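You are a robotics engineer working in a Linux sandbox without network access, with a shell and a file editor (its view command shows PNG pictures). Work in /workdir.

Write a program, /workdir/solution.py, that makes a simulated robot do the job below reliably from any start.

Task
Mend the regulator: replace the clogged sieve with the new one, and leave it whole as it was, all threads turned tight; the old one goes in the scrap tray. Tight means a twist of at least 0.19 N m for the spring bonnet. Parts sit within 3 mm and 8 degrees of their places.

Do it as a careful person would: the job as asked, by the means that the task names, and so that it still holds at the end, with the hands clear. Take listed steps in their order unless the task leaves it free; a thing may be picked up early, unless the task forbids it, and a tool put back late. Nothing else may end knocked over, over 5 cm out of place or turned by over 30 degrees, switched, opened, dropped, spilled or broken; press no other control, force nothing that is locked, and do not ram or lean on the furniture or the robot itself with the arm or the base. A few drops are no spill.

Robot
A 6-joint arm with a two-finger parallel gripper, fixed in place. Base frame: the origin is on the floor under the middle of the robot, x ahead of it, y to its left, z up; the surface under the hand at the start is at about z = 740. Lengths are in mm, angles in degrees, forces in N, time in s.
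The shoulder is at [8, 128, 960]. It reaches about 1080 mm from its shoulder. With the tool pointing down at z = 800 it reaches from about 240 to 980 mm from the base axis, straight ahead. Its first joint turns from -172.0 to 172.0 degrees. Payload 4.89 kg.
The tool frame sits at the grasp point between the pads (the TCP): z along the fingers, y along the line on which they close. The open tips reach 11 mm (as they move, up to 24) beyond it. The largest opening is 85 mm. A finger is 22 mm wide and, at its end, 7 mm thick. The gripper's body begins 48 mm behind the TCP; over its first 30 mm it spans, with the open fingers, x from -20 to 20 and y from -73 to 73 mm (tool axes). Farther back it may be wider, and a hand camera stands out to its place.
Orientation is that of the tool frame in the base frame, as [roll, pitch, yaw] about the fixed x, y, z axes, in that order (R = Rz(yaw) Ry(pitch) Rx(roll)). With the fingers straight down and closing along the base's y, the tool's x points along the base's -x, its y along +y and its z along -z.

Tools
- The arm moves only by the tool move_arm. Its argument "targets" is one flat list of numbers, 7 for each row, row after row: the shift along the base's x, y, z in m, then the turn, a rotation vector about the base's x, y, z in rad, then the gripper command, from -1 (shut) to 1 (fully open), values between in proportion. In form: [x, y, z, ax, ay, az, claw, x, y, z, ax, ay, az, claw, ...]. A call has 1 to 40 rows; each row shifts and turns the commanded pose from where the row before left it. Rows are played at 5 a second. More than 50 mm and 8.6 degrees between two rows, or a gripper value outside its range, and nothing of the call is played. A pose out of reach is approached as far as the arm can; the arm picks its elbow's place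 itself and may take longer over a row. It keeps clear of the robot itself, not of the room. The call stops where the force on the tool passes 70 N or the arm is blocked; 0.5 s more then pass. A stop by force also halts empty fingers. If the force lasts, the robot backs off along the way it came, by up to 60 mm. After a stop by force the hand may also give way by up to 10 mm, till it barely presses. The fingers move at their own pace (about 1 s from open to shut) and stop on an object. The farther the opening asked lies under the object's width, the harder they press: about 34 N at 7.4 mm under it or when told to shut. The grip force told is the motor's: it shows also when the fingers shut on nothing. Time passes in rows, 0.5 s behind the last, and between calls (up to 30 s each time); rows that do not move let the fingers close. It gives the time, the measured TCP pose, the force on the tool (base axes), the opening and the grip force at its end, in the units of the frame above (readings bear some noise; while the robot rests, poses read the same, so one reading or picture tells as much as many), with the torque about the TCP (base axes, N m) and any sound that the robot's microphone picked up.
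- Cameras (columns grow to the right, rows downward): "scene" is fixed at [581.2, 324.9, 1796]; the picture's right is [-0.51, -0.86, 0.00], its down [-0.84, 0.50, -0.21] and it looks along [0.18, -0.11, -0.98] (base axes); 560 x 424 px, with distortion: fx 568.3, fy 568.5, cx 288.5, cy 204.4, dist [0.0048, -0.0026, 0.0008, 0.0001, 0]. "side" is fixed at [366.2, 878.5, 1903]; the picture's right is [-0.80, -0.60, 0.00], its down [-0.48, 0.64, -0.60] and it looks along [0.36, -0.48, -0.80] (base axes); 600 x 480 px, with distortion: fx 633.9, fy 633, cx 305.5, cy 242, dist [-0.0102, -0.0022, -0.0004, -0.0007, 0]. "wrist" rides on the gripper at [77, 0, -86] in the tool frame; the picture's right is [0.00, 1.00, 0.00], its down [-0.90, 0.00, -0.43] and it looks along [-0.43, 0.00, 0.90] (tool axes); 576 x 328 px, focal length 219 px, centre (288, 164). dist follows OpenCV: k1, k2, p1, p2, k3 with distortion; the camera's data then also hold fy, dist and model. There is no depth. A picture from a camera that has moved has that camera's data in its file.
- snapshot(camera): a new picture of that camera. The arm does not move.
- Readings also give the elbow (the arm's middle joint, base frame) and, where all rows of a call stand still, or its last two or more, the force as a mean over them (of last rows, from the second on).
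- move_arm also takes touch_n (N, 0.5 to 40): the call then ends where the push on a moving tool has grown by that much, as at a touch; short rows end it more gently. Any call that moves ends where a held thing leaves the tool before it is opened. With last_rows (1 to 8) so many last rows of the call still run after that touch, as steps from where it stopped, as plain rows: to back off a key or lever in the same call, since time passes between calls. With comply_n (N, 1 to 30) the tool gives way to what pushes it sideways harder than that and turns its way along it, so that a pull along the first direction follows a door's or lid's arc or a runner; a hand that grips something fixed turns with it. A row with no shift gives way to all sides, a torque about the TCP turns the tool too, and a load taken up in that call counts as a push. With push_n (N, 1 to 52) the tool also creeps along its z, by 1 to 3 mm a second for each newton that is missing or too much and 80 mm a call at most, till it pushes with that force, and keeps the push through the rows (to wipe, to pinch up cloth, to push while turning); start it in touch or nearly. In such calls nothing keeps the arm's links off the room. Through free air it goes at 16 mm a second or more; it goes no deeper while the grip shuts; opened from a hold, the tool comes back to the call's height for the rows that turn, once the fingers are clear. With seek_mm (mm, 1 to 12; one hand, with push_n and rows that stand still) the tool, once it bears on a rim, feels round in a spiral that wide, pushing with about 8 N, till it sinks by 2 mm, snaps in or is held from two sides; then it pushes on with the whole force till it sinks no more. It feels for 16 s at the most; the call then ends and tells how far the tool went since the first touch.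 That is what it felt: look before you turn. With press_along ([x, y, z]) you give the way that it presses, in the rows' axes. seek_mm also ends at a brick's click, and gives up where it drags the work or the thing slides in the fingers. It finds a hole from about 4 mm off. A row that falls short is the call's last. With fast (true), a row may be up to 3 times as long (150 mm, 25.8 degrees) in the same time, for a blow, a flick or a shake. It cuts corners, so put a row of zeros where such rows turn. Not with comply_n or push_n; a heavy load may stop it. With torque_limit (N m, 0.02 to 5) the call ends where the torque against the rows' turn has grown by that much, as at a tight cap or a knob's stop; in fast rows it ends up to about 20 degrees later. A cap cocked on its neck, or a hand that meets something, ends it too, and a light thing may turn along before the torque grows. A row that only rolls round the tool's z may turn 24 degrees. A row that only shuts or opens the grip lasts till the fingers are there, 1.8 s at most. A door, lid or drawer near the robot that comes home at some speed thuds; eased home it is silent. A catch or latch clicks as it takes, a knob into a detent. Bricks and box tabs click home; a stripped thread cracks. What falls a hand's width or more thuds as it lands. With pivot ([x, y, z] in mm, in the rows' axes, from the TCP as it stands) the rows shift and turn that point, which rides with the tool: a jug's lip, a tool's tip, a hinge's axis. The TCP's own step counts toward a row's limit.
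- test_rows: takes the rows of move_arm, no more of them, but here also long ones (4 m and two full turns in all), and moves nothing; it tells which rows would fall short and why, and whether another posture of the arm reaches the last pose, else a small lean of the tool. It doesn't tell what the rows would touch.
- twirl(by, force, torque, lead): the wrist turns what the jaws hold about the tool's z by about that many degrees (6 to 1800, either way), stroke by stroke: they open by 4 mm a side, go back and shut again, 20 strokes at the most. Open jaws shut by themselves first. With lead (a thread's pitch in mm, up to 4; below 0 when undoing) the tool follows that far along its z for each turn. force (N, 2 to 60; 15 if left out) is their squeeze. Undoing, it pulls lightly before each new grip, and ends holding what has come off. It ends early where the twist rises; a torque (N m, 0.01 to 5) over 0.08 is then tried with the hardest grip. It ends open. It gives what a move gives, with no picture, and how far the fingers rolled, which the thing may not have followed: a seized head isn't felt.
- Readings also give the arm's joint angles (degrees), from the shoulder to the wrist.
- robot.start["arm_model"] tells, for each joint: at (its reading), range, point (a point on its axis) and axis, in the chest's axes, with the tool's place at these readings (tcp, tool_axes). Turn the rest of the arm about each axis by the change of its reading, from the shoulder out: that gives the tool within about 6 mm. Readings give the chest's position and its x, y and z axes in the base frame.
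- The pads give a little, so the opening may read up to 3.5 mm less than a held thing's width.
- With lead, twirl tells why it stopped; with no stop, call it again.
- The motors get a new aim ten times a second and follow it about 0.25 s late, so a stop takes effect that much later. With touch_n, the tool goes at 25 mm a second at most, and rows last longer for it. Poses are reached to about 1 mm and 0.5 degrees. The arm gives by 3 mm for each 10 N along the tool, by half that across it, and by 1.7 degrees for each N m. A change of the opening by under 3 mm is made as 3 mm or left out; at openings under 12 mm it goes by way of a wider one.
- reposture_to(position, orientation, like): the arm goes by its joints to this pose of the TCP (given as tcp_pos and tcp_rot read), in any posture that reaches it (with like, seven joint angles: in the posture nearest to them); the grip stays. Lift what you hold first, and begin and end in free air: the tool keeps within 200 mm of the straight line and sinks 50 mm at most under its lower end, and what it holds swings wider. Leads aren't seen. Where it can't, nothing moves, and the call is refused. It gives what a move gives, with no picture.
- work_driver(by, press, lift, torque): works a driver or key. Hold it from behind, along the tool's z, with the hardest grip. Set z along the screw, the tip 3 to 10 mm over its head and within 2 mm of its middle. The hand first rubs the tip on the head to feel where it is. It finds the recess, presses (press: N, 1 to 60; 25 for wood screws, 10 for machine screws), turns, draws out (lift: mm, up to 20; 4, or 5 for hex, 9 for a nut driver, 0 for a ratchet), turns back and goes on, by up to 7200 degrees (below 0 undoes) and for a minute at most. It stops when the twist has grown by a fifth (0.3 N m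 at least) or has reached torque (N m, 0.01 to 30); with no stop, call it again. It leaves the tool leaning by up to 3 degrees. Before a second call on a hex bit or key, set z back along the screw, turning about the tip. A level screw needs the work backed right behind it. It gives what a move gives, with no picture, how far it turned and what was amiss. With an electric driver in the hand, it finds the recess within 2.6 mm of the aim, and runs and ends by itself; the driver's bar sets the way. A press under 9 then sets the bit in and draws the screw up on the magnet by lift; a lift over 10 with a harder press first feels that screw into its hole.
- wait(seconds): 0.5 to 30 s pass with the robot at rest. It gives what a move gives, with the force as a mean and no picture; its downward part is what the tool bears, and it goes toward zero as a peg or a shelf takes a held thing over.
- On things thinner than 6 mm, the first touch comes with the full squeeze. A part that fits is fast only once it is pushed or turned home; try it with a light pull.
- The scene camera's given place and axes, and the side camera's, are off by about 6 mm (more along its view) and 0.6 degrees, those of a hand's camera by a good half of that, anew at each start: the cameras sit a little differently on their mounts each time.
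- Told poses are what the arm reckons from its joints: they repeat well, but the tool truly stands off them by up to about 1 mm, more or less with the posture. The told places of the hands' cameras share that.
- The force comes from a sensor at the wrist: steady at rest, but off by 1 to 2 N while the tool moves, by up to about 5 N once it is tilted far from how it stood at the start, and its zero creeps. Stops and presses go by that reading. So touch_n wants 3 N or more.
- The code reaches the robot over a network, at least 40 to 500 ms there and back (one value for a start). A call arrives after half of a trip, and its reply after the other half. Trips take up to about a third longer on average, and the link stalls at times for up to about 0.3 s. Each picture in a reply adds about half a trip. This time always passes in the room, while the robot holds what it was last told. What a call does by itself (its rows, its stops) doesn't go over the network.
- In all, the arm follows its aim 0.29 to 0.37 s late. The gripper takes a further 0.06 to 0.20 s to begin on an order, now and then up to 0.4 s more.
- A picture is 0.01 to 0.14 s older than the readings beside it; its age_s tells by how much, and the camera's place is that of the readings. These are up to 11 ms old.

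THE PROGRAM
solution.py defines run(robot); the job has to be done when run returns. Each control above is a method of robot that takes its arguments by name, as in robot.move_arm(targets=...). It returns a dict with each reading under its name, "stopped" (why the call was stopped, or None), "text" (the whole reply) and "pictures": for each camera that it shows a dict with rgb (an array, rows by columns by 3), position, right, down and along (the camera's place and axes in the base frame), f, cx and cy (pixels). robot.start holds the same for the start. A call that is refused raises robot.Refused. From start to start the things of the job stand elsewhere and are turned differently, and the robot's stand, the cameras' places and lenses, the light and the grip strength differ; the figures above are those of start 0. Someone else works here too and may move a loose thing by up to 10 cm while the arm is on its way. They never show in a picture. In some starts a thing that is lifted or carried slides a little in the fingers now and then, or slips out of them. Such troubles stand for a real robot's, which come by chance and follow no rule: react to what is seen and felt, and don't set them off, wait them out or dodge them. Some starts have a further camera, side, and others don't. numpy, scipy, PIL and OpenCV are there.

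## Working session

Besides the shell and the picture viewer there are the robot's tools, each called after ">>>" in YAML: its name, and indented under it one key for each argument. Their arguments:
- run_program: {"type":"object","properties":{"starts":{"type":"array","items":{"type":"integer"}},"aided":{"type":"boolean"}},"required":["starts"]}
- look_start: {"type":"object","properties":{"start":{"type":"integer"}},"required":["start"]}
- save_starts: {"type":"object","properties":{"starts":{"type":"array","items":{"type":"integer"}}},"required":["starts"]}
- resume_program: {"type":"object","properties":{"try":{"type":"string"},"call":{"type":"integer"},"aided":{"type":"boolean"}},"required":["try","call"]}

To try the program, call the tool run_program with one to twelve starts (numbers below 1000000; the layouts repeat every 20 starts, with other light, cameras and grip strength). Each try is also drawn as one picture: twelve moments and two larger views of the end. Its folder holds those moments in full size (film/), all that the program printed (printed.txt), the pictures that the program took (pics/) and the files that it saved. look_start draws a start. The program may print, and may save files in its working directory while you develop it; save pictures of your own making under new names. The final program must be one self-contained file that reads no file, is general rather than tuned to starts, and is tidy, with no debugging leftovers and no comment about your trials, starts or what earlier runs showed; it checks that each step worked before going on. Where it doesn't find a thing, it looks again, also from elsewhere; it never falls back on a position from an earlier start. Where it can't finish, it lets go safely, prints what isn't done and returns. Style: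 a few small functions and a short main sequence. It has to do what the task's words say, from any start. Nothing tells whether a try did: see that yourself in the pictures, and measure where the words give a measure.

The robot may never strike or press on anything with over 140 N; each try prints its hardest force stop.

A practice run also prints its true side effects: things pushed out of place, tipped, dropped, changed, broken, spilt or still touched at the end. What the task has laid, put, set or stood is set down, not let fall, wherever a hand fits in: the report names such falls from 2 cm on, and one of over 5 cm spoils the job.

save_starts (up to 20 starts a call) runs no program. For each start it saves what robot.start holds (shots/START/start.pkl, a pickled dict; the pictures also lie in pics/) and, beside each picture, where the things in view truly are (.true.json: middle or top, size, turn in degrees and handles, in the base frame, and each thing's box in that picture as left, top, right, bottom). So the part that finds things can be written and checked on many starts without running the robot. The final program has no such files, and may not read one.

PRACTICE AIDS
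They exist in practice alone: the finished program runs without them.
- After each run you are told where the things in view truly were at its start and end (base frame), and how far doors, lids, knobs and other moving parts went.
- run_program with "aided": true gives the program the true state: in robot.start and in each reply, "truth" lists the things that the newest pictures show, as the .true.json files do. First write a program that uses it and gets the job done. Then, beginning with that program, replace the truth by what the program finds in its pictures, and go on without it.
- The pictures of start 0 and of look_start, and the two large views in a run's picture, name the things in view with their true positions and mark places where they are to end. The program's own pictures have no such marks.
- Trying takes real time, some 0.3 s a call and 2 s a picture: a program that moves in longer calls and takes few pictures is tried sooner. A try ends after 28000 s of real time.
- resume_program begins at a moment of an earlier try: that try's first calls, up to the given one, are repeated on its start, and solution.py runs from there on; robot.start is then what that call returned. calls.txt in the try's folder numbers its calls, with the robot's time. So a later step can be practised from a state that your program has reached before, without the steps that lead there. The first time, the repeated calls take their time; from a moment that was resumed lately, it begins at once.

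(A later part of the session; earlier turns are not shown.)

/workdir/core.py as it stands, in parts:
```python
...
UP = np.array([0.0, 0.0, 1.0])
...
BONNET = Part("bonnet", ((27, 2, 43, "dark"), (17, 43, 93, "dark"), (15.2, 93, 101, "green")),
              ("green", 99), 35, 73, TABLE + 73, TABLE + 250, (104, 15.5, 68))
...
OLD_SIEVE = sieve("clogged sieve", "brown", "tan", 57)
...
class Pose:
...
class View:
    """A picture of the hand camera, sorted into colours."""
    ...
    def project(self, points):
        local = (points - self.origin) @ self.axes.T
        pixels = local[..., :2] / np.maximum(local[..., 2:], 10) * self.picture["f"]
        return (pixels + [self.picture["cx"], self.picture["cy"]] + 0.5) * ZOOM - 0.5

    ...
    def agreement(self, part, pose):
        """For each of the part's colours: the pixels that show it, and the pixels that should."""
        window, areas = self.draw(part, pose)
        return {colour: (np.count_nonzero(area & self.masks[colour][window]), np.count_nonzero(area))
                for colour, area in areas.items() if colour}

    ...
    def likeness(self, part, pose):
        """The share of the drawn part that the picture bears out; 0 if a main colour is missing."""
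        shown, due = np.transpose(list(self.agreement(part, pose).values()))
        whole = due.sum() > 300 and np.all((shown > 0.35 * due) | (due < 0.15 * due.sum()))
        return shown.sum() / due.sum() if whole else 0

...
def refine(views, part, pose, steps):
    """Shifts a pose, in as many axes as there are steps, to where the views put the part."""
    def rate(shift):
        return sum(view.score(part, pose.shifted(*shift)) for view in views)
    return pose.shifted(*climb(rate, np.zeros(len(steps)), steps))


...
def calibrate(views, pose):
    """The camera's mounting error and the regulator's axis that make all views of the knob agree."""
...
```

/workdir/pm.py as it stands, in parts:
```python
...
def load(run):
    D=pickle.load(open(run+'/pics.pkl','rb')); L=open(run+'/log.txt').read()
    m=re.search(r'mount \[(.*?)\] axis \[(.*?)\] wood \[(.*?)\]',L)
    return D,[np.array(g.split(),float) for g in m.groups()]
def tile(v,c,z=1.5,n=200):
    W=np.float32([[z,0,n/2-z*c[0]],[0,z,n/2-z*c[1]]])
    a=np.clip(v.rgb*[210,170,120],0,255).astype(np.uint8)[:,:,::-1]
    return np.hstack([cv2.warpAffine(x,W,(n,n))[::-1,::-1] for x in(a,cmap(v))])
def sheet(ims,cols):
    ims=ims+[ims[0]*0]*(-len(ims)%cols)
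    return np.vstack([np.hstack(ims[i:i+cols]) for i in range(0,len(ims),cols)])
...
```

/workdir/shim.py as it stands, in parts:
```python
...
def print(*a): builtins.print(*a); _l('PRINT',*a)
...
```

>>> run_program:
  starts: [300,301,302,303,304,305,306,307,308,309,310,311]
  aided: false

```text
start 300: the program ran to its end; ended at 543 s after 253 calls; force stops 0; side effects: none; picture: runs/034_start300/film.png
truly, at the start (base frame, mm): new sieve middle [849.0, 489.0, 762.0], turned -90.0 degrees; spring bonnet middle [780.0, 290.0, 865.0], turned -90.0 degrees; scrap top [750.0, 10.0, 744.0], turned -90.0 degrees
truly, at the end (base frame, mm): new sieve middle [780.0, 290.0, 814.0], turned -177.0 degrees; spring bonnet middle [780.0, 290.0, 865.0], turned -88.0 degrees; clogged sieve middle [750.0, 11.0, 766.0], turned -90.0 degrees; scrap top [750.0, 10.0, 744.0], turned -90.0 degrees; scrap tray middle [750.0, 10.0, 755.0], turned -90.0 degrees; yellow parts bin middle [1070.0, -190.0, 770.0], turned -90.0 degrees
The regulator is mended.

start 301: the program ran to its end; ended at 553 s after 262 calls; force stops 0; side effects: none; picture: runs/034_start301/film.png
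truly, at the start (base frame, mm): new sieve middle [737.0, 724.0, 762.0], turned -175.0 degrees; spring bonnet middle [730.0, 440.0, 865.0], turned -90.0 degrees; scrap top [700.0, 160.0, 744.0], turned -90.0 degrees; scrap tray middle [700.0, 160.0, 755.0], turned -90.0 degrees
truly, at the end (base frame, mm): new sieve middle [731.0, 440.0, 814.0], turned 61.0 degrees; spring bonnet middle [730.0, 440.0, 865.0], turned -88.0 degrees; clogged sieve middle [700.0, 159.0, 766.0], turned -90.0 degrees; scrap top [700.0, 160.0, 744.0], turned -90.0 degrees; scrap tray middle [700.0, 160.0, 755.0], turned -90.0 degrees; yellow parts bin middle [1020.0, -40.0, 770.0], turned -90.0 degrees
The regulator is mended.

start 302: the program ran to its end; ended at 495 s after 244 calls; force stops 0; side effects: none; picture: runs/034_start302/film.png
truly, at the start (base frame, mm): new sieve middle [634.0, 567.0, 762.0], turned -115.0 degrees; spring bonnet middle [680.0, 390.0, 865.0], turned -90.0 degrees; scrap top [650.0, 110.0, 744.0], turned -90.0 degrees
truly, at the end (base frame, mm): new sieve middle [680.0, 390.0, 814.0], turned -113.0 degrees; spring bonnet middle [680.0, 390.0, 865.0], turned -88.0 degrees; clogged sieve middle [649.0, 111.0, 766.0], turned -90.0 degrees; scrap top [650.0, 110.0, 744.0], turned -90.0 degrees; scrap tray middle [650.0, 110.0, 755.0], turned -90.0 degrees; yellow parts bin middle [970.0, -90.0, 770.0], turned -90.0 degrees
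The regulator is mended.

start 303: the program ran to its end; ended at 526 s after 250 calls; force stops 0; side effects: none; picture: runs/034_start303/film.png
truly, at the start (base frame, mm): new sieve middle [539.0, 440.0, 762.0], turned -80.0 degrees; spring bonnet middle [680.0, 290.0, 865.0], turned -90.0 degrees; scrap top [650.0, 10.0, 744.0], turned -90.0 degrees; scrap tray middle [650.0, 10.0, 755.0], turned -90.0 degrees
truly, at the end (base frame, mm): new sieve middle [680.0, 290.0, 814.0], turned -80.0 degrees; spring bonnet middle [680.0, 290.0, 865.0], turned -88.0 degrees; clogged sieve middle [650.0, 13.0, 766.0], turned -90.0 degrees; scrap top [650.0, 10.0, 744.0], turned -90.0 degrees; scrap tray middle [650.0, 10.0, 755.0], turned -90.0 degrees; yellow parts bin middle [970.0, -190.0, 770.0], turned -90.0 degrees; regulator leaflet middle [919.0, 371.0, 873.0], turned -102.0 degrees
Trying again: the bonnet is no longer where it was.
The regulator is mended.

start 304: the program ran to its end; ended at 464 s after 232 calls; force stops 0; side effects: none; picture: runs/034_start304/film.png
truly, at the start (base frame, mm): new sieve middle [688.0, 526.0, 762.0], turned -65.0 degrees; spring bonnet middle [730.0, 390.0, 865.0], turned -90.0 degrees; scrap top [700.0, 110.0, 744.0], turned -90.0 degrees
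truly, at the end (base frame, mm): new sieve middle [730.0, 390.0, 814.0], turned -66.0 degrees; spring bonnet middle [730.0, 390.0, 865.0], turned -87.0 degrees; clogged sieve middle [700.0, 110.0, 766.0], turned -90.0 degrees; scrap top [700.0, 110.0, 744.0], turned -90.0 degrees; scrap tray middle [700.0, 110.0, 755.0], turned -90.0 degrees; regulator leaflet middle [947.0, 415.0, 873.0], turned -103.0 degrees; yellow parts bin middle [1020.0, -90.0, 770.0], turned -90.0 degrees
The regulator is mended.

start 305: the program ran to its end; ended at 533 s after 260 calls; force stops 0; side effects: none; picture: runs/034_start305/film.png
truly, at the start (base frame, mm): new sieve middle [712.0, 624.0, 762.0], turned 141.0 degrees; spring bonnet middle [730.0, 390.0, 865.0], turned -90.0 degrees; scrap top [700.0, 110.0, 744.0], turned -90.0 degrees; scrap tray middle [700.0, 110.0, 755.0], turned -90.0 degrees
truly, at the end (base frame, mm): new sieve middle [730.0, 390.0, 814.0], turned 19.0 degrees; spring bonnet middle [730.0, 390.0, 865.0], turned -87.0 degrees; clogged sieve middle [701.0, 111.0, 766.0], turned -90.0 degrees; scrap top [700.0, 110.0, 744.0], turned -90.0 degrees; scrap tray middle [700.0, 110.0, 755.0], turned -90.0 degrees; regulator leaflet middle [971.0, 370.0, 873.0], turned -73.0 degrees; yellow parts bin middle [1020.0, -90.0, 770.0], turned -90.0 degrees
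The regulator is mended.

start 306: the program ran to its end; ended at 491 s after 250 calls; force stops 0; side effects: none; picture: runs/034_start306/film.png
truly, at the start (base frame, mm): new sieve middle [483.0, 246.0, 762.0], turned -130.0 degrees; spring bonnet middle [680.0, 290.0, 865.0], turned -90.0 degrees; scrap top [650.0, 10.0, 744.0], turned -90.0 degrees
truly, at the end (base frame, mm): new sieve middle [681.0, 290.0, 814.0], turned -132.0 degrees; spring bonnet middle [680.0, 290.0, 865.0], turned -90.0 degrees; clogged sieve middle [650.0, 10.0, 766.0], turned -90.0 degrees; scrap top [650.0, 10.0, 744.0], turned -90.0 degrees; scrap tray middle [650.0, 10.0, 755.0], turned -90.0 degrees; yellow parts bin middle [970.0, -190.0, 770.0], turned -90.0 degrees; regulator leaflet middle [909.0, 362.0, 873.0], turned -82.0 degrees
The regulator is mended.

start 307: the program ran to its end; ended at 553 s after 254 calls; force stops 0; side effects: none; picture: runs/034_start307/film.png
truly, at the start (base frame, mm): new sieve middle [766.0, 602.0, 762.0], turned -114.0 degrees; spring bonnet middle [730.0, 290.0, 865.0], turned -90.0 degrees; scrap top [700.0, 10.0, 744.0], turned -90.0 degrees
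truly, at the end (base frame, mm): new sieve middle [730.0, 290.0, 814.0], turned 143.0 degrees; spring bonnet middle [730.0, 290.0, 865.0], turned -88.0 degrees; clogged sieve middle [701.0, 9.0, 766.0], turned -90.0 degrees; scrap top [700.0, 10.0, 744.0], turned -90.0 degrees; scrap tray middle [700.0, 10.0, 755.0], turned -90.0 degrees; yellow parts bin middle [1020.0, -190.0, 770.0], turned -90.0 degrees
The regulator is mended.

start 308: the program ran to its end; ended at 563 s after 261 calls; force stops 0; side effects: none; picture: runs/034_start308/film.png
truly, at the start (base frame, mm): new sieve middle [573.0, 696.0, 762.0], turned 85.0 degrees; spring bonnet middle [780.0, 340.0, 865.0], turned -90.0 degrees; scrap top [750.0, 60.0, 744.0], turned -90.0 degrees
truly, at the end (base frame, mm): new sieve middle [780.0, 340.0, 814.0], turned -45.0 degrees; spring bonnet middle [780.0, 340.0, 865.0], turned -88.0 degrees; clogged sieve middle [752.0, 60.0, 766.0], turned -90.0 degrees; scrap top [750.0, 60.0, 744.0], turned -90.0 degrees; scrap tray middle [750.0, 60.0, 755.0], turned -90.0 degrees; regulator leaflet middle [1023.0, 337.0, 873.0], turned -77.0 degrees; yellow parts bin middle [1070.0, -140.0, 770.0], turned -90.0 degrees
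The regulator is mended.

start 309: the program ran to its end; ended at 486 s after 232 calls; force stops 0; side effects: none; picture: runs/034_start309/film.png
truly, at the start (base frame, mm): new sieve middle [605.0, 608.0, 762.0], turned -44.0 degrees; spring bonnet middle [680.0, 390.0, 865.0], turned -90.0 degrees; scrap top [650.0, 110.0, 744.0], turned -90.0 degrees; scrap tray middle [650.0, 110.0, 755.0], turned -90.0 degrees
truly, at the end (base frame, mm): new sieve middle [681.0, 390.0, 814.0], turned -45.0 degrees; spring bonnet middle [680.0, 390.0, 865.0], turned -88.0 degrees; clogged sieve middle [651.0, 109.0, 766.0], turned -90.0 degrees; scrap top [650.0, 110.0, 744.0], turned -90.0 degrees; scrap tray middle [650.0, 110.0, 755.0], turned -90.0 degrees; regulator leaflet middle [911.0, 401.0, 873.0], turned -78.0 degrees; yellow parts bin middle [970.0, -90.0, 770.0], turned -90.0 degrees
The regulator is mended.

start 310: the program ran to its end; ended at 539 s after 264 calls; force stops 0; side effects: none; picture: runs/034_start310/film.png
truly, at the start (base frame, mm): new sieve middle [633.0, 781.0, 762.0], turned 168.0 degrees; spring bonnet middle [680.0, 490.0, 865.0], turned -90.0 degrees; scrap top [650.0, 210.0, 744.0], turned -90.0 degrees
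truly, at the end (base frame, mm): new sieve middle [681.0, 490.0, 814.0], turned 45.0 degrees; spring bonnet middle [680.0, 490.0, 865.0], turned -90.0 degrees; clogged sieve middle [648.0, 211.0, 766.0], turned -90.0 degrees; scrap top [650.0, 210.0, 744.0], turned -90.0 degrees; scrap tray middle [650.0, 210.0, 755.0], turned -90.0 degrees; regulator leaflet middle [962.0, 481.0, 873.0], turned -70.0 degrees; yellow parts bin middle [970.0, 10.0, 770.0], turned -90.0 degrees
The regulator is mended.

start 311: the program ran to its end; ended at 452 s after 236 calls; force stops 0; side effects: none; picture: runs/034_start311/film.png
truly, at the start (base frame, mm): new sieve middle [516.0, 395.0, 762.0], turned 5.0 degrees; spring bonnet middle [680.0, 390.0, 865.0], turned -90.0 degrees; scrap top [650.0, 110.0, 744.0], turned -90.0 degrees
truly, at the end (base frame, mm): new sieve middle [680.0, 390.0, 814.0], turned 1.0 degrees; spring bonnet middle [680.0, 390.0, 865.0], turned -90.0 degrees; clogged sieve middle [649.0, 112.0, 766.0], turned -90.0 degrees; scrap top [650.0, 110.0, 744.0], turned -90.0 degrees; scrap tray middle [650.0, 110.0, 755.0], turned -90.0 degrees; yellow parts bin middle [970.0, -90.0, 770.0], turned -90.0 degrees
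The regulator is mended.
```

View /workdir/runs/034_start303/film.png

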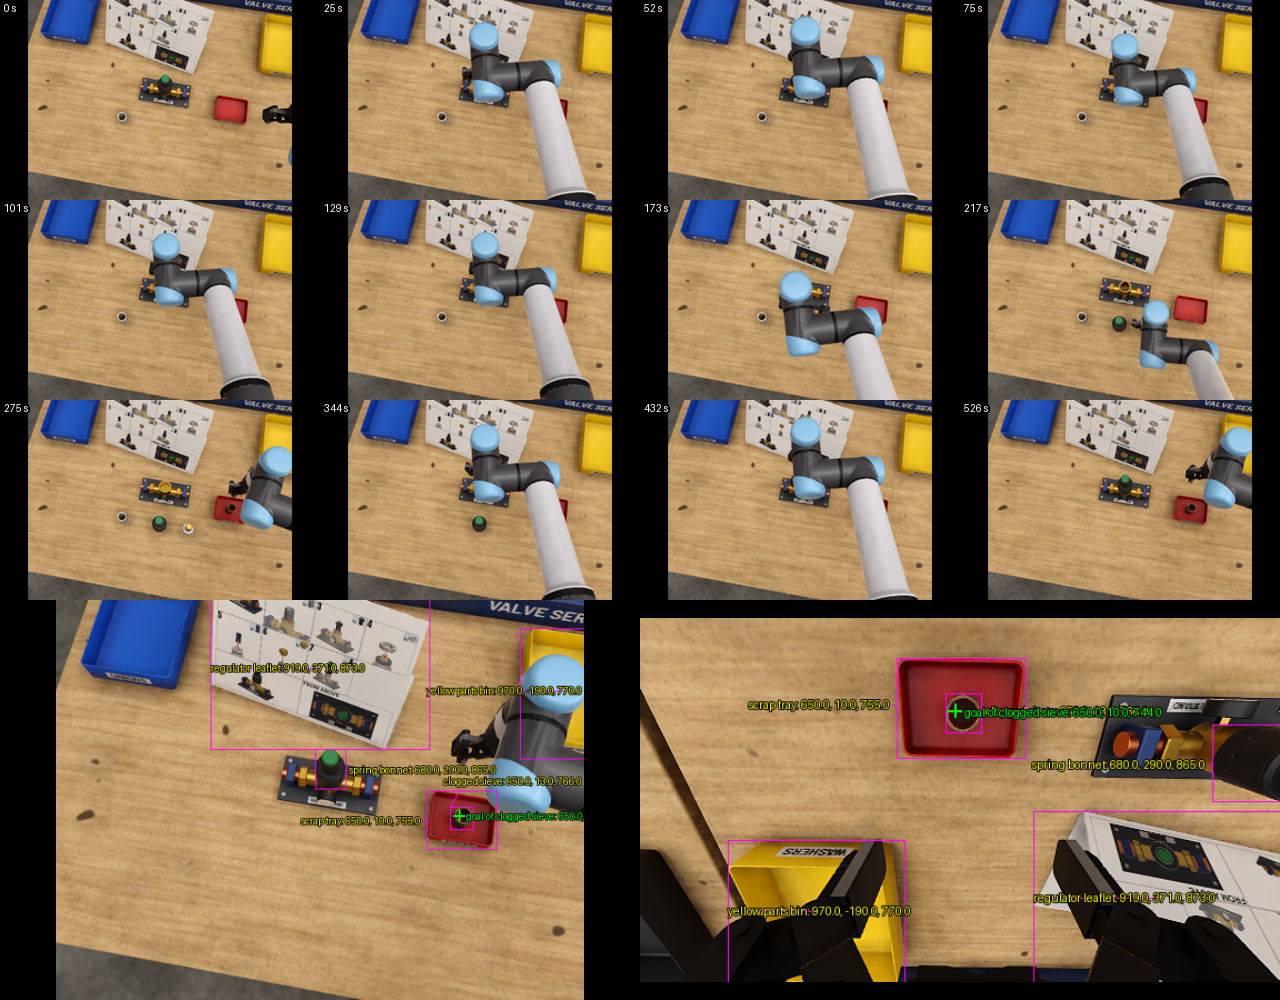

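```bash
cd /workdir && ls runs/034_start303 && tail -25 runs/034_start303/calls.txt | cut -c1-260
```

```text
calls.txt
film
film.png
pics
printed.txt
solution.py
226 473.0 s move_arm
227 475.1 s move_arm
228 476.2 s move_arm
229 479.1 s move_arm
230 481.1 s move_arm
231 483.9 s move_arm
232 486.2 s move_arm
233 487.3 s move_arm
234 490.1 s move_arm
235 492.9 s move_arm
236 495.7 s move_arm
237 498.0 s move_arm
238 499.0 s move_arm
239 502.0 s move_arm
240 503.8 s move_arm
241 506.9 s move_arm
242 508.8 s move_arm
243 510.4 s move_arm
244 512.4 s move_arm
245 518.5 s move_arm
246 518.7 s snapshot
247 521.9 s move_arm
248 522.1 s snapshot
249 525.3 s move_arm
250 525.5 s snapshot
```

>>> run_program:
  starts: [312,313,314,315,316,317,318,319,320,321,322,323]
  aided: false

```text
start 312: the program ran to its end; ended at 489 s after 232 calls; force stops 0; side effects: none; picture: runs/035_start312/film.png
truly, at the start (base frame, mm): new sieve middle [527.0, 650.0, 762.0], turned 115.0 degrees; spring bonnet middle [680.0, 590.0, 865.0], turned -90.0 degrees; scrap top [650.0, 310.0, 744.0], turned -90.0 degrees
truly, at the end (base frame, mm): new sieve middle [680.0, 590.0, 814.0], turned 115.0 degrees; spring bonnet middle [680.0, 590.0, 865.0], turned -87.0 degrees; clogged sieve middle [649.0, 310.0, 766.0], turned -90.0 degrees; scrap top [650.0, 310.0, 744.0], turned -90.0 degrees; scrap tray middle [650.0, 310.0, 755.0], turned -90.0 degrees; regulator leaflet middle [986.0, 552.0, 873.0], turned -70.0 degrees; yellow parts bin middle [970.0, 110.0, 770.0], turned -90.0 degrees
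The regulator is mended.

start 313: the program ran to its end; ended at 499 s after 249 calls; force stops 0; side effects: none; picture: runs/035_start313/film.png
truly, at the start (base frame, mm): new sieve middle [660.0, 617.0, 762.0], turned 104.0 degrees; spring bonnet middle [730.0, 440.0, 865.0], turned -90.0 degrees; scrap top [700.0, 160.0, 744.0], turned -90.0 degrees
truly, at the end (base frame, mm): new sieve middle [730.0, 440.0, 814.0], turned -18.0 degrees; spring bonnet middle [730.0, 440.0, 865.0], turned -88.0 degrees; clogged sieve middle [700.0, 160.0, 766.0], turned -90.0 degrees; scrap top [700.0, 160.0, 744.0], turned -90.0 degrees; scrap tray middle [700.0, 160.0, 755.0], turned -90.0 degrees; yellow parts bin middle [1020.0, -40.0, 770.0], turned -90.0 degrees; regulator leaflet middle [951.0, 537.0, 873.0], turned -101.0 degrees
The regulator is mended.

start 314: the program ran to its end; ended at 493 s after 244 calls; force stops 0; side effects: none; picture: runs/035_start314/film.png
truly, at the start (base frame, mm): new sieve middle [698.0, 546.0, 762.0], turned -50.0 degrees; spring bonnet middle [680.0, 390.0, 865.0], turned -90.0 degrees; scrap top [650.0, 110.0, 744.0], turned -90.0 degrees
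truly, at the end (base frame, mm): new sieve middle [680.0, 390.0, 814.0], turned -48.0 degrees; spring bonnet middle [680.0, 390.0, 865.0], turned -92.0 degrees; clogged sieve middle [650.0, 110.0, 766.0], turned -90.0 degrees; scrap top [650.0, 110.0, 744.0], turned -90.0 degrees; scrap tray middle [650.0, 110.0, 755.0], turned -90.0 degrees; regulator leaflet middle [928.0, 373.0, 873.0], turned -92.0 degrees; yellow parts bin middle [970.0, -90.0, 770.0], turned -90.0 degrees
The regulator is mended.

start 315: the program ran to its end; ended at 603 s after 257 calls; force stops 0; side effects: none; picture: runs/035_start315/film.png
truly, at the start (base frame, mm): new sieve middle [789.0, 584.0, 762.0], turned -143.0 degrees; spring bonnet middle [680.0, 440.0, 865.0], turned -90.0 degrees; scrap top [650.0, 160.0, 744.0], turned -90.0 degrees; scrap tray middle [650.0, 160.0, 755.0], turned -90.0 degrees
truly, at the end (base frame, mm): new sieve middle [680.0, 440.0, 814.0], turned 135.0 degrees; spring bonnet middle [680.0, 440.0, 865.0], turned -88.0 degrees; clogged sieve middle [650.0, 160.0, 766.0], turned -90.0 degrees; scrap top [650.0, 160.0, 744.0], turned -90.0 degrees; scrap tray middle [650.0, 160.0, 755.0], turned -90.0 degrees; yellow parts bin middle [970.0, -40.0, 770.0], turned -90.0 degrees
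Trying again: stopped in row 7: the held thing left the tool; the commanded pose is now the measured one.
The regulator is mended.

start 316: the program ran to its end; ended at 558 s after 244 calls; force stops 0; side effects: none; picture: runs/035_start316/film.png
truly, at the start (base frame, mm): new sieve middle [573.0, 682.0, 762.0], turned -119.0 degrees; spring bonnet middle [680.0, 440.0, 865.0], turned -90.0 degrees; scrap top [650.0, 160.0, 744.0], turned -90.0 degrees; scrap tray middle [650.0, 160.0, 755.0], turned -90.0 degrees
truly, at the end (base frame, mm): new sieve middle [680.0, 440.0, 814.0], turned -114.0 degrees; spring bonnet middle [680.0, 440.0, 865.0], turned -86.0 degrees; clogged sieve middle [652.0, 160.0, 766.0], turned -90.0 degrees; scrap top [650.0, 160.0, 744.0], turned -90.0 degrees; scrap tray middle [650.0, 160.0, 755.0], turned -90.0 degrees; yellow parts bin middle [970.0, -40.0, 770.0], turned -90.0 degrees; regulator leaflet middle [1036.0, 415.0, 873.0], turned -94.0 degrees
The regulator is mended.

start 317: the program ran to its end; ended at 498 s after 249 calls; force stops 0; side effects: none; picture: runs/035_start317/film.png
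truly, at the start (base frame, mm): new sieve middle [766.0, 533.0, 762.0], turned -83.0 degrees; spring bonnet middle [730.0, 340.0, 865.0], turned -90.0 degrees; scrap top [700.0, 60.0, 744.0], turned -90.0 degrees
truly, at the end (base frame, mm): new sieve middle [730.0, 340.0, 814.0], turned 166.0 degrees; spring bonnet middle [730.0, 340.0, 865.0], turned -90.0 degrees; clogged sieve middle [700.0, 60.0, 766.0], turned -90.0 degrees; scrap top [700.0, 60.0, 744.0], turned -90.0 degrees; scrap tray middle [700.0, 60.0, 755.0], turned -90.0 degrees; yellow parts bin middle [1020.0, -140.0, 770.0], turned -90.0 degrees
The regulator is mended.

start 318: the program ran to its end; ended at 582 s after 245 calls; force stops 0; side effects: none; picture: runs/035_start318/film.png
truly, at the start (base frame, mm): new sieve middle [751.0, 296.0, 762.0], turned 139.0 degrees; spring bonnet middle [680.0, 190.0, 865.0], turned -90.0 degrees; scrap top [650.0, -90.0, 744.0], turned -90.0 degrees
truly, at the end (base frame, mm): new sieve middle [681.0, 190.0, 814.0], turned 135.0 degrees; spring bonnet middle [680.0, 190.0, 865.0], turned -91.0 degrees; clogged sieve middle [650.0, -88.0, 766.0], turned -90.0 degrees; scrap top [650.0, -90.0, 744.0], turned -90.0 degrees; scrap tray middle [650.0, -90.0, 755.0], turned -90.0 degrees; regulator leaflet middle [963.0, 163.0, 873.0], turned -70.0 degrees; yellow parts bin middle [970.0, -290.0, 770.0], turned -90.0 degrees
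The regulator is mended.

start 319: the program ran to its end; ended at 537 s after 237 calls; force stops 0; side effects: none; picture: runs/035_start319/film.png
truly, at the start (base frame, mm): new sieve middle [442.0, 423.0, 762.0], turned -116.0 degrees; spring bonnet middle [680.0, 390.0, 865.0], turned -90.0 degrees; scrap top [650.0, 110.0, 744.0], turned -90.0 degrees; scrap tray middle [650.0, 110.0, 755.0], turned -90.0 degrees
truly, at the end (base frame, mm): new sieve middle [680.0, 391.0, 814.0], turned -112.0 degrees; spring bonnet middle [680.0, 390.0, 865.0], turned -88.0 degrees; clogged sieve middle [650.0, 111.0, 766.0], turned -90.0 degrees; scrap top [650.0, 110.0, 744.0], turned -90.0 degrees; scrap tray middle [650.0, 110.0, 755.0], turned -90.0 degrees; regulator leaflet middle [945.0, 394.0, 873.0], turned -76.0 degrees; yellow parts bin middle [970.0, -90.0, 770.0], turned -90.0 degrees
The regulator is mended.

start 320: the program ran to its end; ended at 859 s after 343 calls; force stops 0; side effects: none; picture: runs/035_start320/film.png
truly, at the start (base frame, mm): new sieve middle [849.0, 489.0, 762.0], turned -90.0 degrees; spring bonnet middle [780.0, 290.0, 865.0], turned -90.0 degrees; scrap top [750.0, 10.0, 744.0], turned -90.0 degrees
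truly, at the end (base frame, mm): 
Trying again: the fingers missed the clogged sieve.
Trying again: the fingers missed the clogged sieve.
Trying again: the fingers missed the clogged sieve.
Trying again: the fingers missed the clogged sieve.
Trying again: the fingers missed the clogged sieve.
Trying again: the fingers missed the clogged sieve.
Trying again: the fingers missed the clogged sieve.
Could not scrap the clogged sieve: the clogged sieve would not go to the tray.
Trying again: the fingers missed the clogged sieve.
Trying again: the fingers missed the clogged sieve.
Trying again: the fingers missed the clogged sieve.
Trying again: the fingers missed the clogged sieve.
Trying again: the fingers missed the clogged sieve.
Trying again: the fingers missed the clogged sieve.
Trying again: the fingers missed the clogged sieve.
Could not scrap the clogged sieve: the clogged sieve would not go to the tray.
Not done: scrap the clogged sieve, put in the new sieve, put back the valve, screw the bonnet on tight, see that the clogged sieve is still in the tray.

start 321: the program ran to its end; ended at 563 s after 248 calls; force stops 0; side effects: none; picture: runs/035_start321/film.png
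truly, at the start (base frame, mm): new sieve middle [737.0, 724.0, 762.0], turned -175.0 degrees; spring bonnet middle [730.0, 440.0, 865.0], turned -90.0 degrees; scrap top [700.0, 160.0, 744.0], turned -90.0 degrees
truly, at the end (base frame, mm): new sieve middle [730.0, 441.0, 814.0], turned 64.0 degrees; spring bonnet middle [730.0, 440.0, 865.0], turned -89.0 degrees; clogged sieve middle [702.0, 160.0, 766.0], turned -90.0 degrees; scrap top [700.0, 160.0, 744.0], turned -90.0 degrees; scrap tray middle [700.0, 160.0, 755.0], turned -90.0 degrees; yellow parts bin middle [1020.0, -40.0, 770.0], turned -90.0 degrees
The regulator is mended.

start 322: the program ran to its end; ended at 571 s after 244 calls; force stops 0; side effects: none; picture: runs/035_start322/film.png
truly, at the start (base frame, mm): new sieve middle [634.0, 567.0, 762.0], turned -115.0 degrees; spring bonnet middle [680.0, 390.0, 865.0], turned -90.0 degrees; scrap top [650.0, 110.0, 744.0], turned -90.0 degrees
truly, at the end (base frame, mm): new sieve middle [680.0, 390.0, 814.0], turned -110.0 degrees; spring bonnet middle [680.0, 390.0, 865.0], turned -88.0 degrees; clogged sieve middle [650.0, 110.0, 766.0], turned -90.0 degrees; scrap top [650.0, 110.0, 744.0], turned -90.0 degrees; scrap tray middle [650.0, 110.0, 755.0], turned -90.0 degrees; yellow parts bin middle [970.0, -90.0, 770.0], turned -90.0 degrees
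The regulator is mended.

start 323: the program ran to its end; ended at 466 s after 233 calls; force stops 0; side effects: none; picture: runs/035_start323/film.png
truly, at the start (base frame, mm): new sieve middle [539.0, 440.0, 762.0], turned -80.0 degrees; spring bonnet middle [680.0, 290.0, 865.0], turned -90.0 degrees; scrap top [650.0, 10.0, 744.0], turned -90.0 degrees
truly, at the end (base frame, mm): new sieve middle [680.0, 290.0, 814.0], turned -82.0 degrees; spring bonnet middle [680.0, 290.0, 865.0], turned -88.0 degrees; clogged sieve middle [650.0, 11.0, 766.0], turned -90.0 degrees; scrap top [650.0, 10.0, 744.0], turned -90.0 degrees; scrap tray middle [650.0, 10.0, 755.0], turned -90.0 degrees; yellow parts bin middle [970.0, -190.0, 770.0], turned -90.0 degrees; regulator leaflet middle [919.0, 371.0, 873.0], turned -102.0 degrees
The regulator is mended.
```

View /workdir/runs/035_start320/film.png

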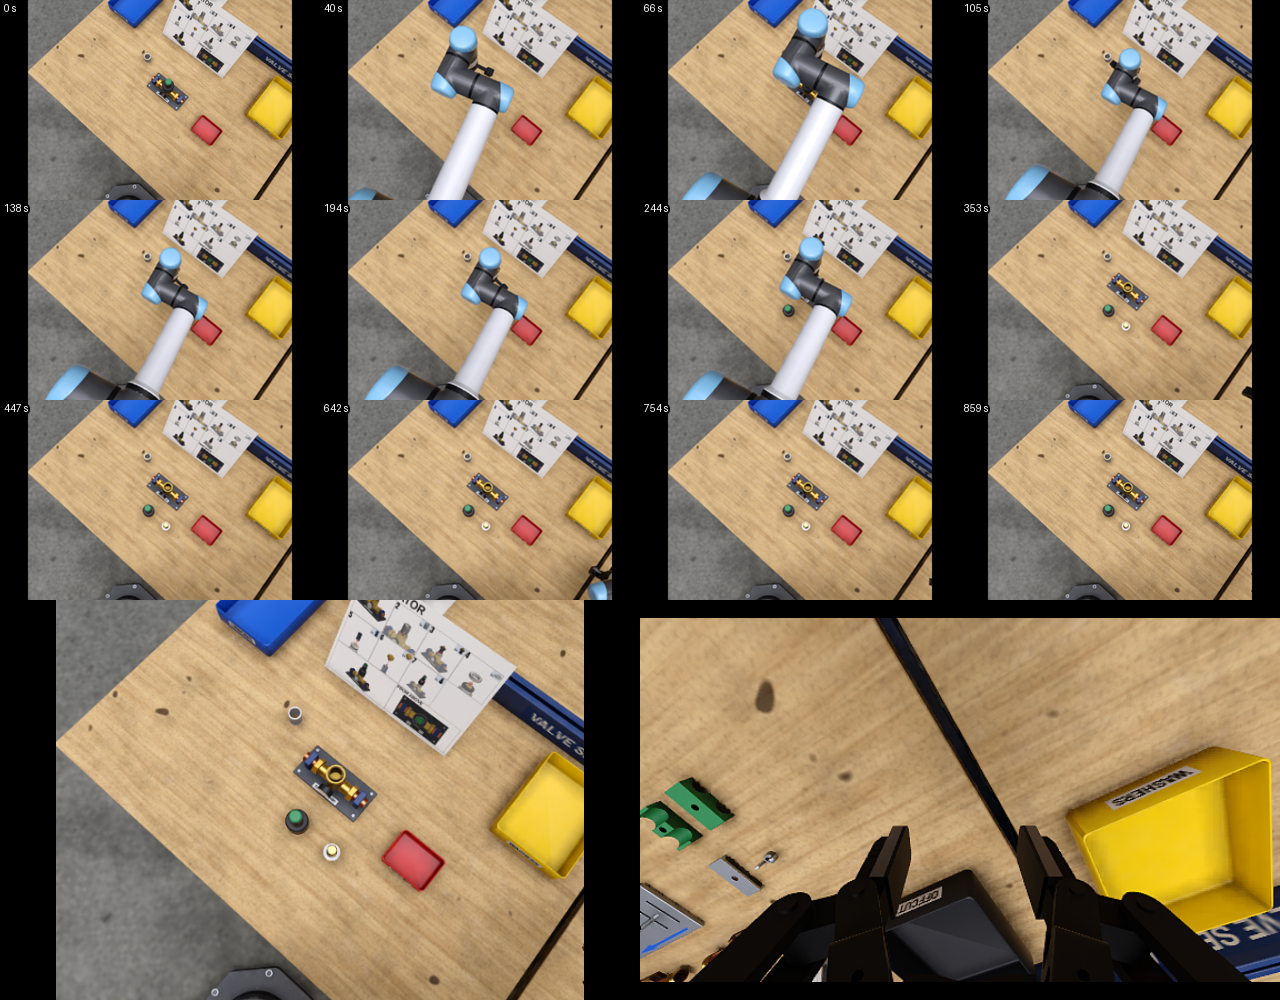

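```bash
cd /workdir && ls runs/035_start320/pics | grep png | tr '\n' ' '; echo; sed -n 85,175p runs/035_start320/calls.txt | tr '\n' ';'; echo; cat pm.py; cat shim.py; cat sm.sh
```

```text
000_scene.png 000_side.png 000_wrist.png 004_wrist.png 006_wrist.png 010_wrist.png 013_wrist.png 016_wrist.png 019_wrist.png 021_wrist.png 024_wrist.png 026_wrist.png 030_wrist.png 034_wrist.png 036_wrist.png 040_wrist.png 043_wrist.png 045_wrist.png 049_wrist.png 055_wrist.png 126_wrist.png 130_wrist.png 133_wrist.png 136_wrist.png 139_wrist.png 144_wrist.png 152_wrist.png 156_wrist.png 159_wrist.png 161_wrist.png 165_wrist.png 167_wrist.png 169_wrist.png 171_wrist.png 174_wrist.png 176_wrist.png 178_wrist.png 180_wrist.png 183_wrist.png 185_wrist.png 187_wrist.png 190_wrist.png 192_wrist.png 194_wrist.png 197_wrist.png 201_wrist.png 203_wrist.png 212_wrist.png 215_wrist.png 217_wrist.png 226_wrist.png 230_wrist.png 232_wrist.png 241_wrist.png 244_wrist.png 246_wrist.png 255_wrist.png 258_wrist.png 260_wrist.png 269_wrist.png 272_wrist.png 274_wrist.png 283_wrist.png 286_wrist.png 288_wrist.png 298_wrist.png 301_wrist.png 303_wrist.png 312_wrist.png 315_wrist.png 317_wrist.png 326_wrist.png 329_wrist.png 331_wrist.png 340_wrist.png 343_wrist.png 345_wrist.png 354_wrist.png 357_wrist.png 359_wrist.png 367_wrist.png 371_wrist.png 373_wrist.png 381_wrist.png 384_wrist.png 386_wrist.png 
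85 176.3 s move_arm;86 179.3 s move_arm;87 182.4 s move_arm;88 184.2 s move_arm;89 185.5 s move_arm;90 188.6 s move_arm;91 190.8 s move_arm;92 193.9 s move_arm;93 196.8 s move_arm;94 199.3 s move_arm;95 201.7 s move_arm;96 208.4 s move_arm;97 214.3 s move_arm;98 215.8 s move_arm;99 216.2 s snapshot;100 219.7 s move_arm;101 222.8 s move_arm;102 223.1 s snapshot;103 226.1 s move_arm;104 227.6 s move_arm;105 228.0 s snapshot;106 231.5 s move_arm;107 231.9 s snapshot;108 234.7 s move_arm;109 238.1 s move_arm;110 238.4 s snapshot;111 241.2 s move_arm;112 244.4 s move_arm;113 250.3 s move_arm;114 250.7 s snapshot;115 253.9 s move_arm;116 256.4 s move_arm;117 259.2 s move_arm;118 264.3 s move_arm;119 270.8 s move_arm;120 272.3 s move_arm;121 272.7 s snapshot;122 276.6 s move_arm;123 278.5 s move_arm;124 278.9 s snapshot;125 282.3 s move_arm;126 284.2 s move_arm;127 284.6 s snapshot;128 288.1 s move_arm;129 288.5 s snapshot;130 291.7 s move_arm;131 293.2 s move_arm;132 293.6 s snapshot;133 296.5 s move_arm;134 296.9 s snapshot;135 301.4 s move_arm;136 301.7 s snapshot;137 306.6 s move_arm;138 306.9 s snapshot;139 311.5 s move_arm;140 311.9 s snapshot;141 316.8 s move_arm;142 317.1 s snapshot;143 323.1 s move_arm;144 323.5 s snapshot;145 327.5 s move_arm;146 327.8 s snapshot;147 333.5 s move_arm;148 333.9 s snapshot;149 340.0 s move_arm;150 340.4 s snapshot;151 346.3 s move_arm;152 346.7 s snapshot;153 353.2 s move_arm;154 353.6 s snapshot;155 359.1 s move_arm;156 359.5 s snapshot;157 365.8 s move_arm;158 366.2 s snapshot;159 368.6 s move_arm;160 370.8 s move_arm;161 371.2 s snapshot;162 374.5 s move_arm;163 380.4 s move_arm;164 380.8 s snapshot;165 384.3 s move_arm;166 384.7 s snapshot;167 388.8 s move_arm;168 391.1 s move_arm;169 398.9 s move_arm;170 401.2 s move_arm;171 403.1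 s move_arm;172 406.6 s move_arm;173 408.6 s move_arm;174 409.0 s snapshot;175 412.2 s move_arm;
# montage of pictures of a run round a true thing, with colour classes:  pm.py out run name idx,idx,... [zoom]
from core import *
import pickle,sys,re
COL=dict(wood=(120,170,210),shade=(90,90,90),dark=(40,40,40),brown=(20,60,150),pale=(170,170,170),brass=(0,220,255),red=(0,0,255),green=(0,200,0),blue=(255,0,0))
def cmap(v):
    o=np.zeros(v.rgb.shape,np.uint8); o[:]=(255,0,255)
    for k,c in COL.items():
        if k in v.masks: o[v.masks[k]]=c
    o[v.masks['dark']&v.masks['brown']]=(10,30,90); o[v.masks['dark']&v.masks['pale']]=(100,100,100); o[v.masks['wood']&v.masks['brown']]=(70,115,180)
    return o
def load(run):
    D=pickle.load(open(run+'/pics.pkl','rb')); L=open(run+'/log.txt').read()
    m=re.search(r'mount \[(.*?)\] axis \[(.*?)\] wood \[(.*?)\]',L)
    return D,[np.array(g.split(),float) for g in m.groups()]
def tile(v,c,z=1.5,n=200):
    W=np.float32([[z,0,n/2-z*c[0]],[0,z,n/2-z*c[1]]])
    a=np.clip(v.rgb*[210,170,120],0,255).astype(np.uint8)[:,:,::-1]
    return np.hstack([cv2.warpAffine(x,W,(n,n))[::-1,::-1] for x in(a,cmap(v))])
def sheet(ims,cols):
    ims=ims+[ims[0]*0]*(-len(ims)%cols)
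    return np.vstack([np.hstack(ims[i:i+cols]) for i in range(0,len(ims),cols)])
if __name__=='__main__':
    ims=[]; z=float(sys.argv[3])
    for spec in sys.argv[4:]:
        run,idx=spec.split(':'); D,(mount,axis,wood)=load(run)
        for i in map(int,idx.split(',')):
            v=View(D[i]['pic'],wood,mount); T=[t for t in D[i]['truth'] if t['name']==sys.argv[2]]
            c=v.project(np.array(T[0]['centre'])) if T else (576,328)
            t=np.ascontiguousarray(tile(v,c,z)); cv2.putText(t,f'{run[-2:]}:{i}',(2,12),0,.4,(255,255,255)); ims.append(t)
    cv2.imwrite(sys.argv[1],sheet(ims,3))


# ======== debug shim
import builtins, pickle, traceback, time as _t
_LOG=open('log.txt','w'); _PICS=[]
def _l(*a): builtins.print(*a,file=_LOG,flush=True)
def print(*a): builtins.print(*a); _l('PRINT',*a)
_N={'bonnet':'spring bonnet','valve':'valve cartridge'}
class _R:
    def __init__(s,r): s.r=r; s.start=r.start; s.Refused=r.Refused; s.truth=[]; s.t=0; s.n=0
    def __getattr__(s,k):
        def f(**kw):
            res=getattr(s.r,k)(**kw); s.t=res.get('time_s',s.t); s.n+=1
            if k=='snapshot':
                s.truth=res.get('truth',[]); _PICS.append(dict(t=s.t,pic=res['pictures'][kw['camera']],truth=s.truth))
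            return res
        return f
def _fmt(x):
    if isinstance(x,Pose): return f'<{x.place} {x.foot.round(1)} t{x.tilt:.0f} h{x.heading:.0f}>'
    if isinstance(x,Part): return x.name
    if isinstance(x,np.ndarray): return str(x.round(1))
    if isinstance(x,float): return f'{x:.2f}'
    return '' if isinstance(x,View) else str(x)
def _wrap(name):
    old=getattr(Bench,name,None) or globals()[name]
    def f(self,*a,**k):
        try: out=old(self,*a,**k)
        except Trouble as e: _l(f'{self.robot.t:6.1f} #{self.robot.n}',name,*map(_fmt,a),'TROUBLE',e); raise
        extra=''
        if isinstance(out,Pose) and a and isinstance(a[0],Part):
            T=[t for t in self.robot.truth if t['name']==_N.get(a[0].name,a[0].name)]
            extra=f'L {self.view.likeness(a[0],out):.2f} pic {len(_PICS)-1}'
            if T: extra+=f" ERR {(out.foot-[*T[0]['centre'][:2],T[0]['foot_top_z'][0]]).round(1)} tilt {T[0]['tilt']}"
        if name=='astray':
            q=self.view.agreement(a[0],a[1])[a[0].mark[0]]; extra=f'share {q[0]/max(q[1],1):.2f} pic {len(_PICS)-1}'
        if name=='measure_regulator': extra=f'mount {self.mount.round(2)} axis {self.axis.round(2)} wood {self.wood}'
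        if name=='set_down': extra=f'high {self.position[2]-a[1][2]:.1f} off {(self.position-a[1])[:2].round(1)}'
        if name!='reach_for': _l(f'{self.robot.t:6.1f} #{self.robot.n}',name,*map(_fmt,a),'->',_fmt(out),extra)
        return out
    if hasattr(Bench,name): setattr(Bench,name,f)
    else: globals()[name]=f
for _n in 'measure_regulator find_tray free_spot seated confirm search astray reach_for set_down stroke snug unscrew'.split():
    _wrap(_n)
_mv=Hand.move
def _move(self,*a,**k):
    goal=a[0] if a and a[0] is not None else self.position
    ok=_mv(self,*a,**k); r=self.reading
    _l(f"      mv {r['time_s']} {'ok' if ok else 'NO'} {r['tcp_pos']} d {(self.position-goal).round(1)} y{self.yaw:.0f} l{self.lean:.1f} w {r['gripper_width']} g {r['grip_force']} F {r['contact_force']} T {r['wrist_torque'][2]} j7 {r['joint angles'][-1]}",{q:v for q,v in k.items() if q not in('step','rest','opening','yaw','lean')} or '',(r['stopped'] or '')[:70])
    return ok
Hand.move=_move
_run=run
def run(robot):
    t0=_t.process_time()
    try: _run(_R(robot))
    except Exception: _l(traceback.format_exc()); builtins.print(traceback.format_exc()[-600:])
    finally:
        _l('cpu',_t.process_time()-t0); pickle.dump(_PICS,open('pics.pkl','wb'))
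# short log: sm.sh run [from-pattern]
grep -v '  mv' $1/log.txt | grep -v ' stroke ' | sed -n "/${2:-.}/,\$p" | sed 's/<bench //g; s/ t0 h0//g; s/  */ /g' | cut -c1-${3:-150}
```

```bash
cd /workdir && ls runs/035_start320/pics | tail -5; cat runs/035_start320/pics/159_wrist.json; echo; python3 -c "
import cv2,numpy as np
R='runs/035_start320/pics/'
ims=[cv2.imread(R+f'{i}_wrist.png') for i in (159,161,165,167,197,201)]
cv2.imwrite('m.png',np.vstack([np.hstack(ims[i:i+2]) for i in (0,2,4)]))"
```

```text
381_wrist.png
384_wrist.json
384_wrist.png
386_wrist.json
386_wrist.png
{"position": [753.3, 218.2, 971.0], "right": [-0.9404, 0.3402, 0.0003], "down": [0.307, 0.848, 0.4321], "along": [0.1467, 0.4064, -0.9018], "f": 218.7, "cx": 288.0, "cy": 164.0, "age_s": 0.031}
```

View /workdir/m.png

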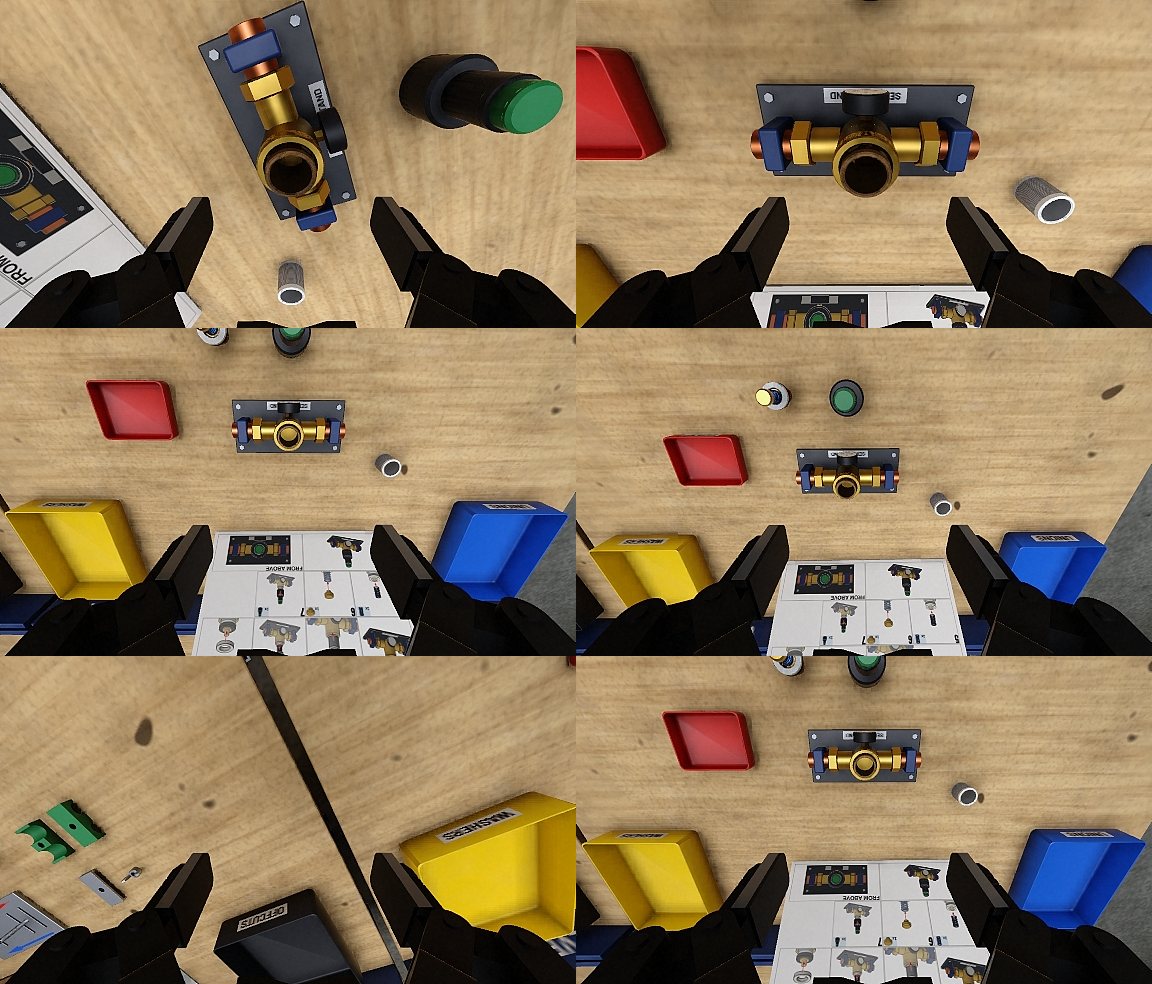

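```bash
cd /workdir && cat > rp.py <<'EOF'
# replay helpers on the pictures that a try saved
import json,glob,os,sys
from core import *
from pm import cmap,tile,sheet
def pics(run):
    out=[]
    for f in sorted(glob.glob(run+'/pics/*_wrist.png')):
        if os.path.basename(f).startswith('000'): continue
        p=json.load(open(f[:-3]+'json')); p={k:np.array(v) if isinstance(v,list) else v for k,v in p.items()}
        p['rgb']=cv2.imread(f)[:,:,::-1].copy(); p['n']=int(os.path.basename(f)[:3]); out.append(p)
    return out
def setup(run,xy):
    P=pics(run); wood=np.median(P[0]['rgb'][:130,100:-100],axis=(0,1))
    # the calibration views: those near the knob
    z=[p['position'][2] for p in P]
    i=next(i for i in range(len(P)) if z[i]<1150)
    V=[View(p,wood,np.zeros(6)) for p in P[i:i+8]]
    mount,axis=calibrate(V,Pose(np.r_[xy,BONNET.seat]))
    return P,wood,mount,axis
if __name__=='__main__':
    P,wood,mount,axis=setup('runs/035_start320',(780,290))
    print(wood,mount.round(2),axis.round(2))
    V=[View(p,wood,mount) for p in P if p['n'] in(159,161)]
    seat=Pose(np.r_[axis,OLD_SIEVE.seat],'regulator')
    pose=refine(V,OLD_SIEVE,seat,(1,1,4)); print(pose.foot-seat.foot)
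    for q in (seat,pose):
        for v in V: print(v.likeness(OLD_SIEVE,q),v.agreement(OLD_SIEVE,q))
    cv2.imwrite('m.png',sheet([tile(v,v.project(seat.foot+45*UP),2.5,400) for v in V],1))
EOF
python3 rp.py
```

```text
[200. 169. 124.] [-2.08  3.29  4.69  0.24 -0.14 -0.07] [779.53 290.02]
[-4.      -1.78125  8.5    ]
0.9929560649474689 {'brown': (np.int64(1150), np.int64(1150)), 'tan': (np.int64(2734), np.int64(2793)), 'shade': (np.int64(4433), np.int64(4433))}
0.9949507093051214 {'brown': (np.int64(1148), np.int64(1148)), 'tan': (np.int64(2759), np.int64(2801)), 'shade': (np.int64(4369), np.int64(4369))}
0.9010472741509249 {'brown': (np.int64(2039), np.int64(2076)), 'tan': (np.int64(2233), np.int64(3180)), 'shade': (np.int64(4934), np.int64(4961))}
0.9603174603174603 {'brown': (np.int64(2049), np.int64(2049)), 'tan': (np.int64(2777), np.int64(3182)), 'shade': (np.int64(4975), np.int64(4975))}
```

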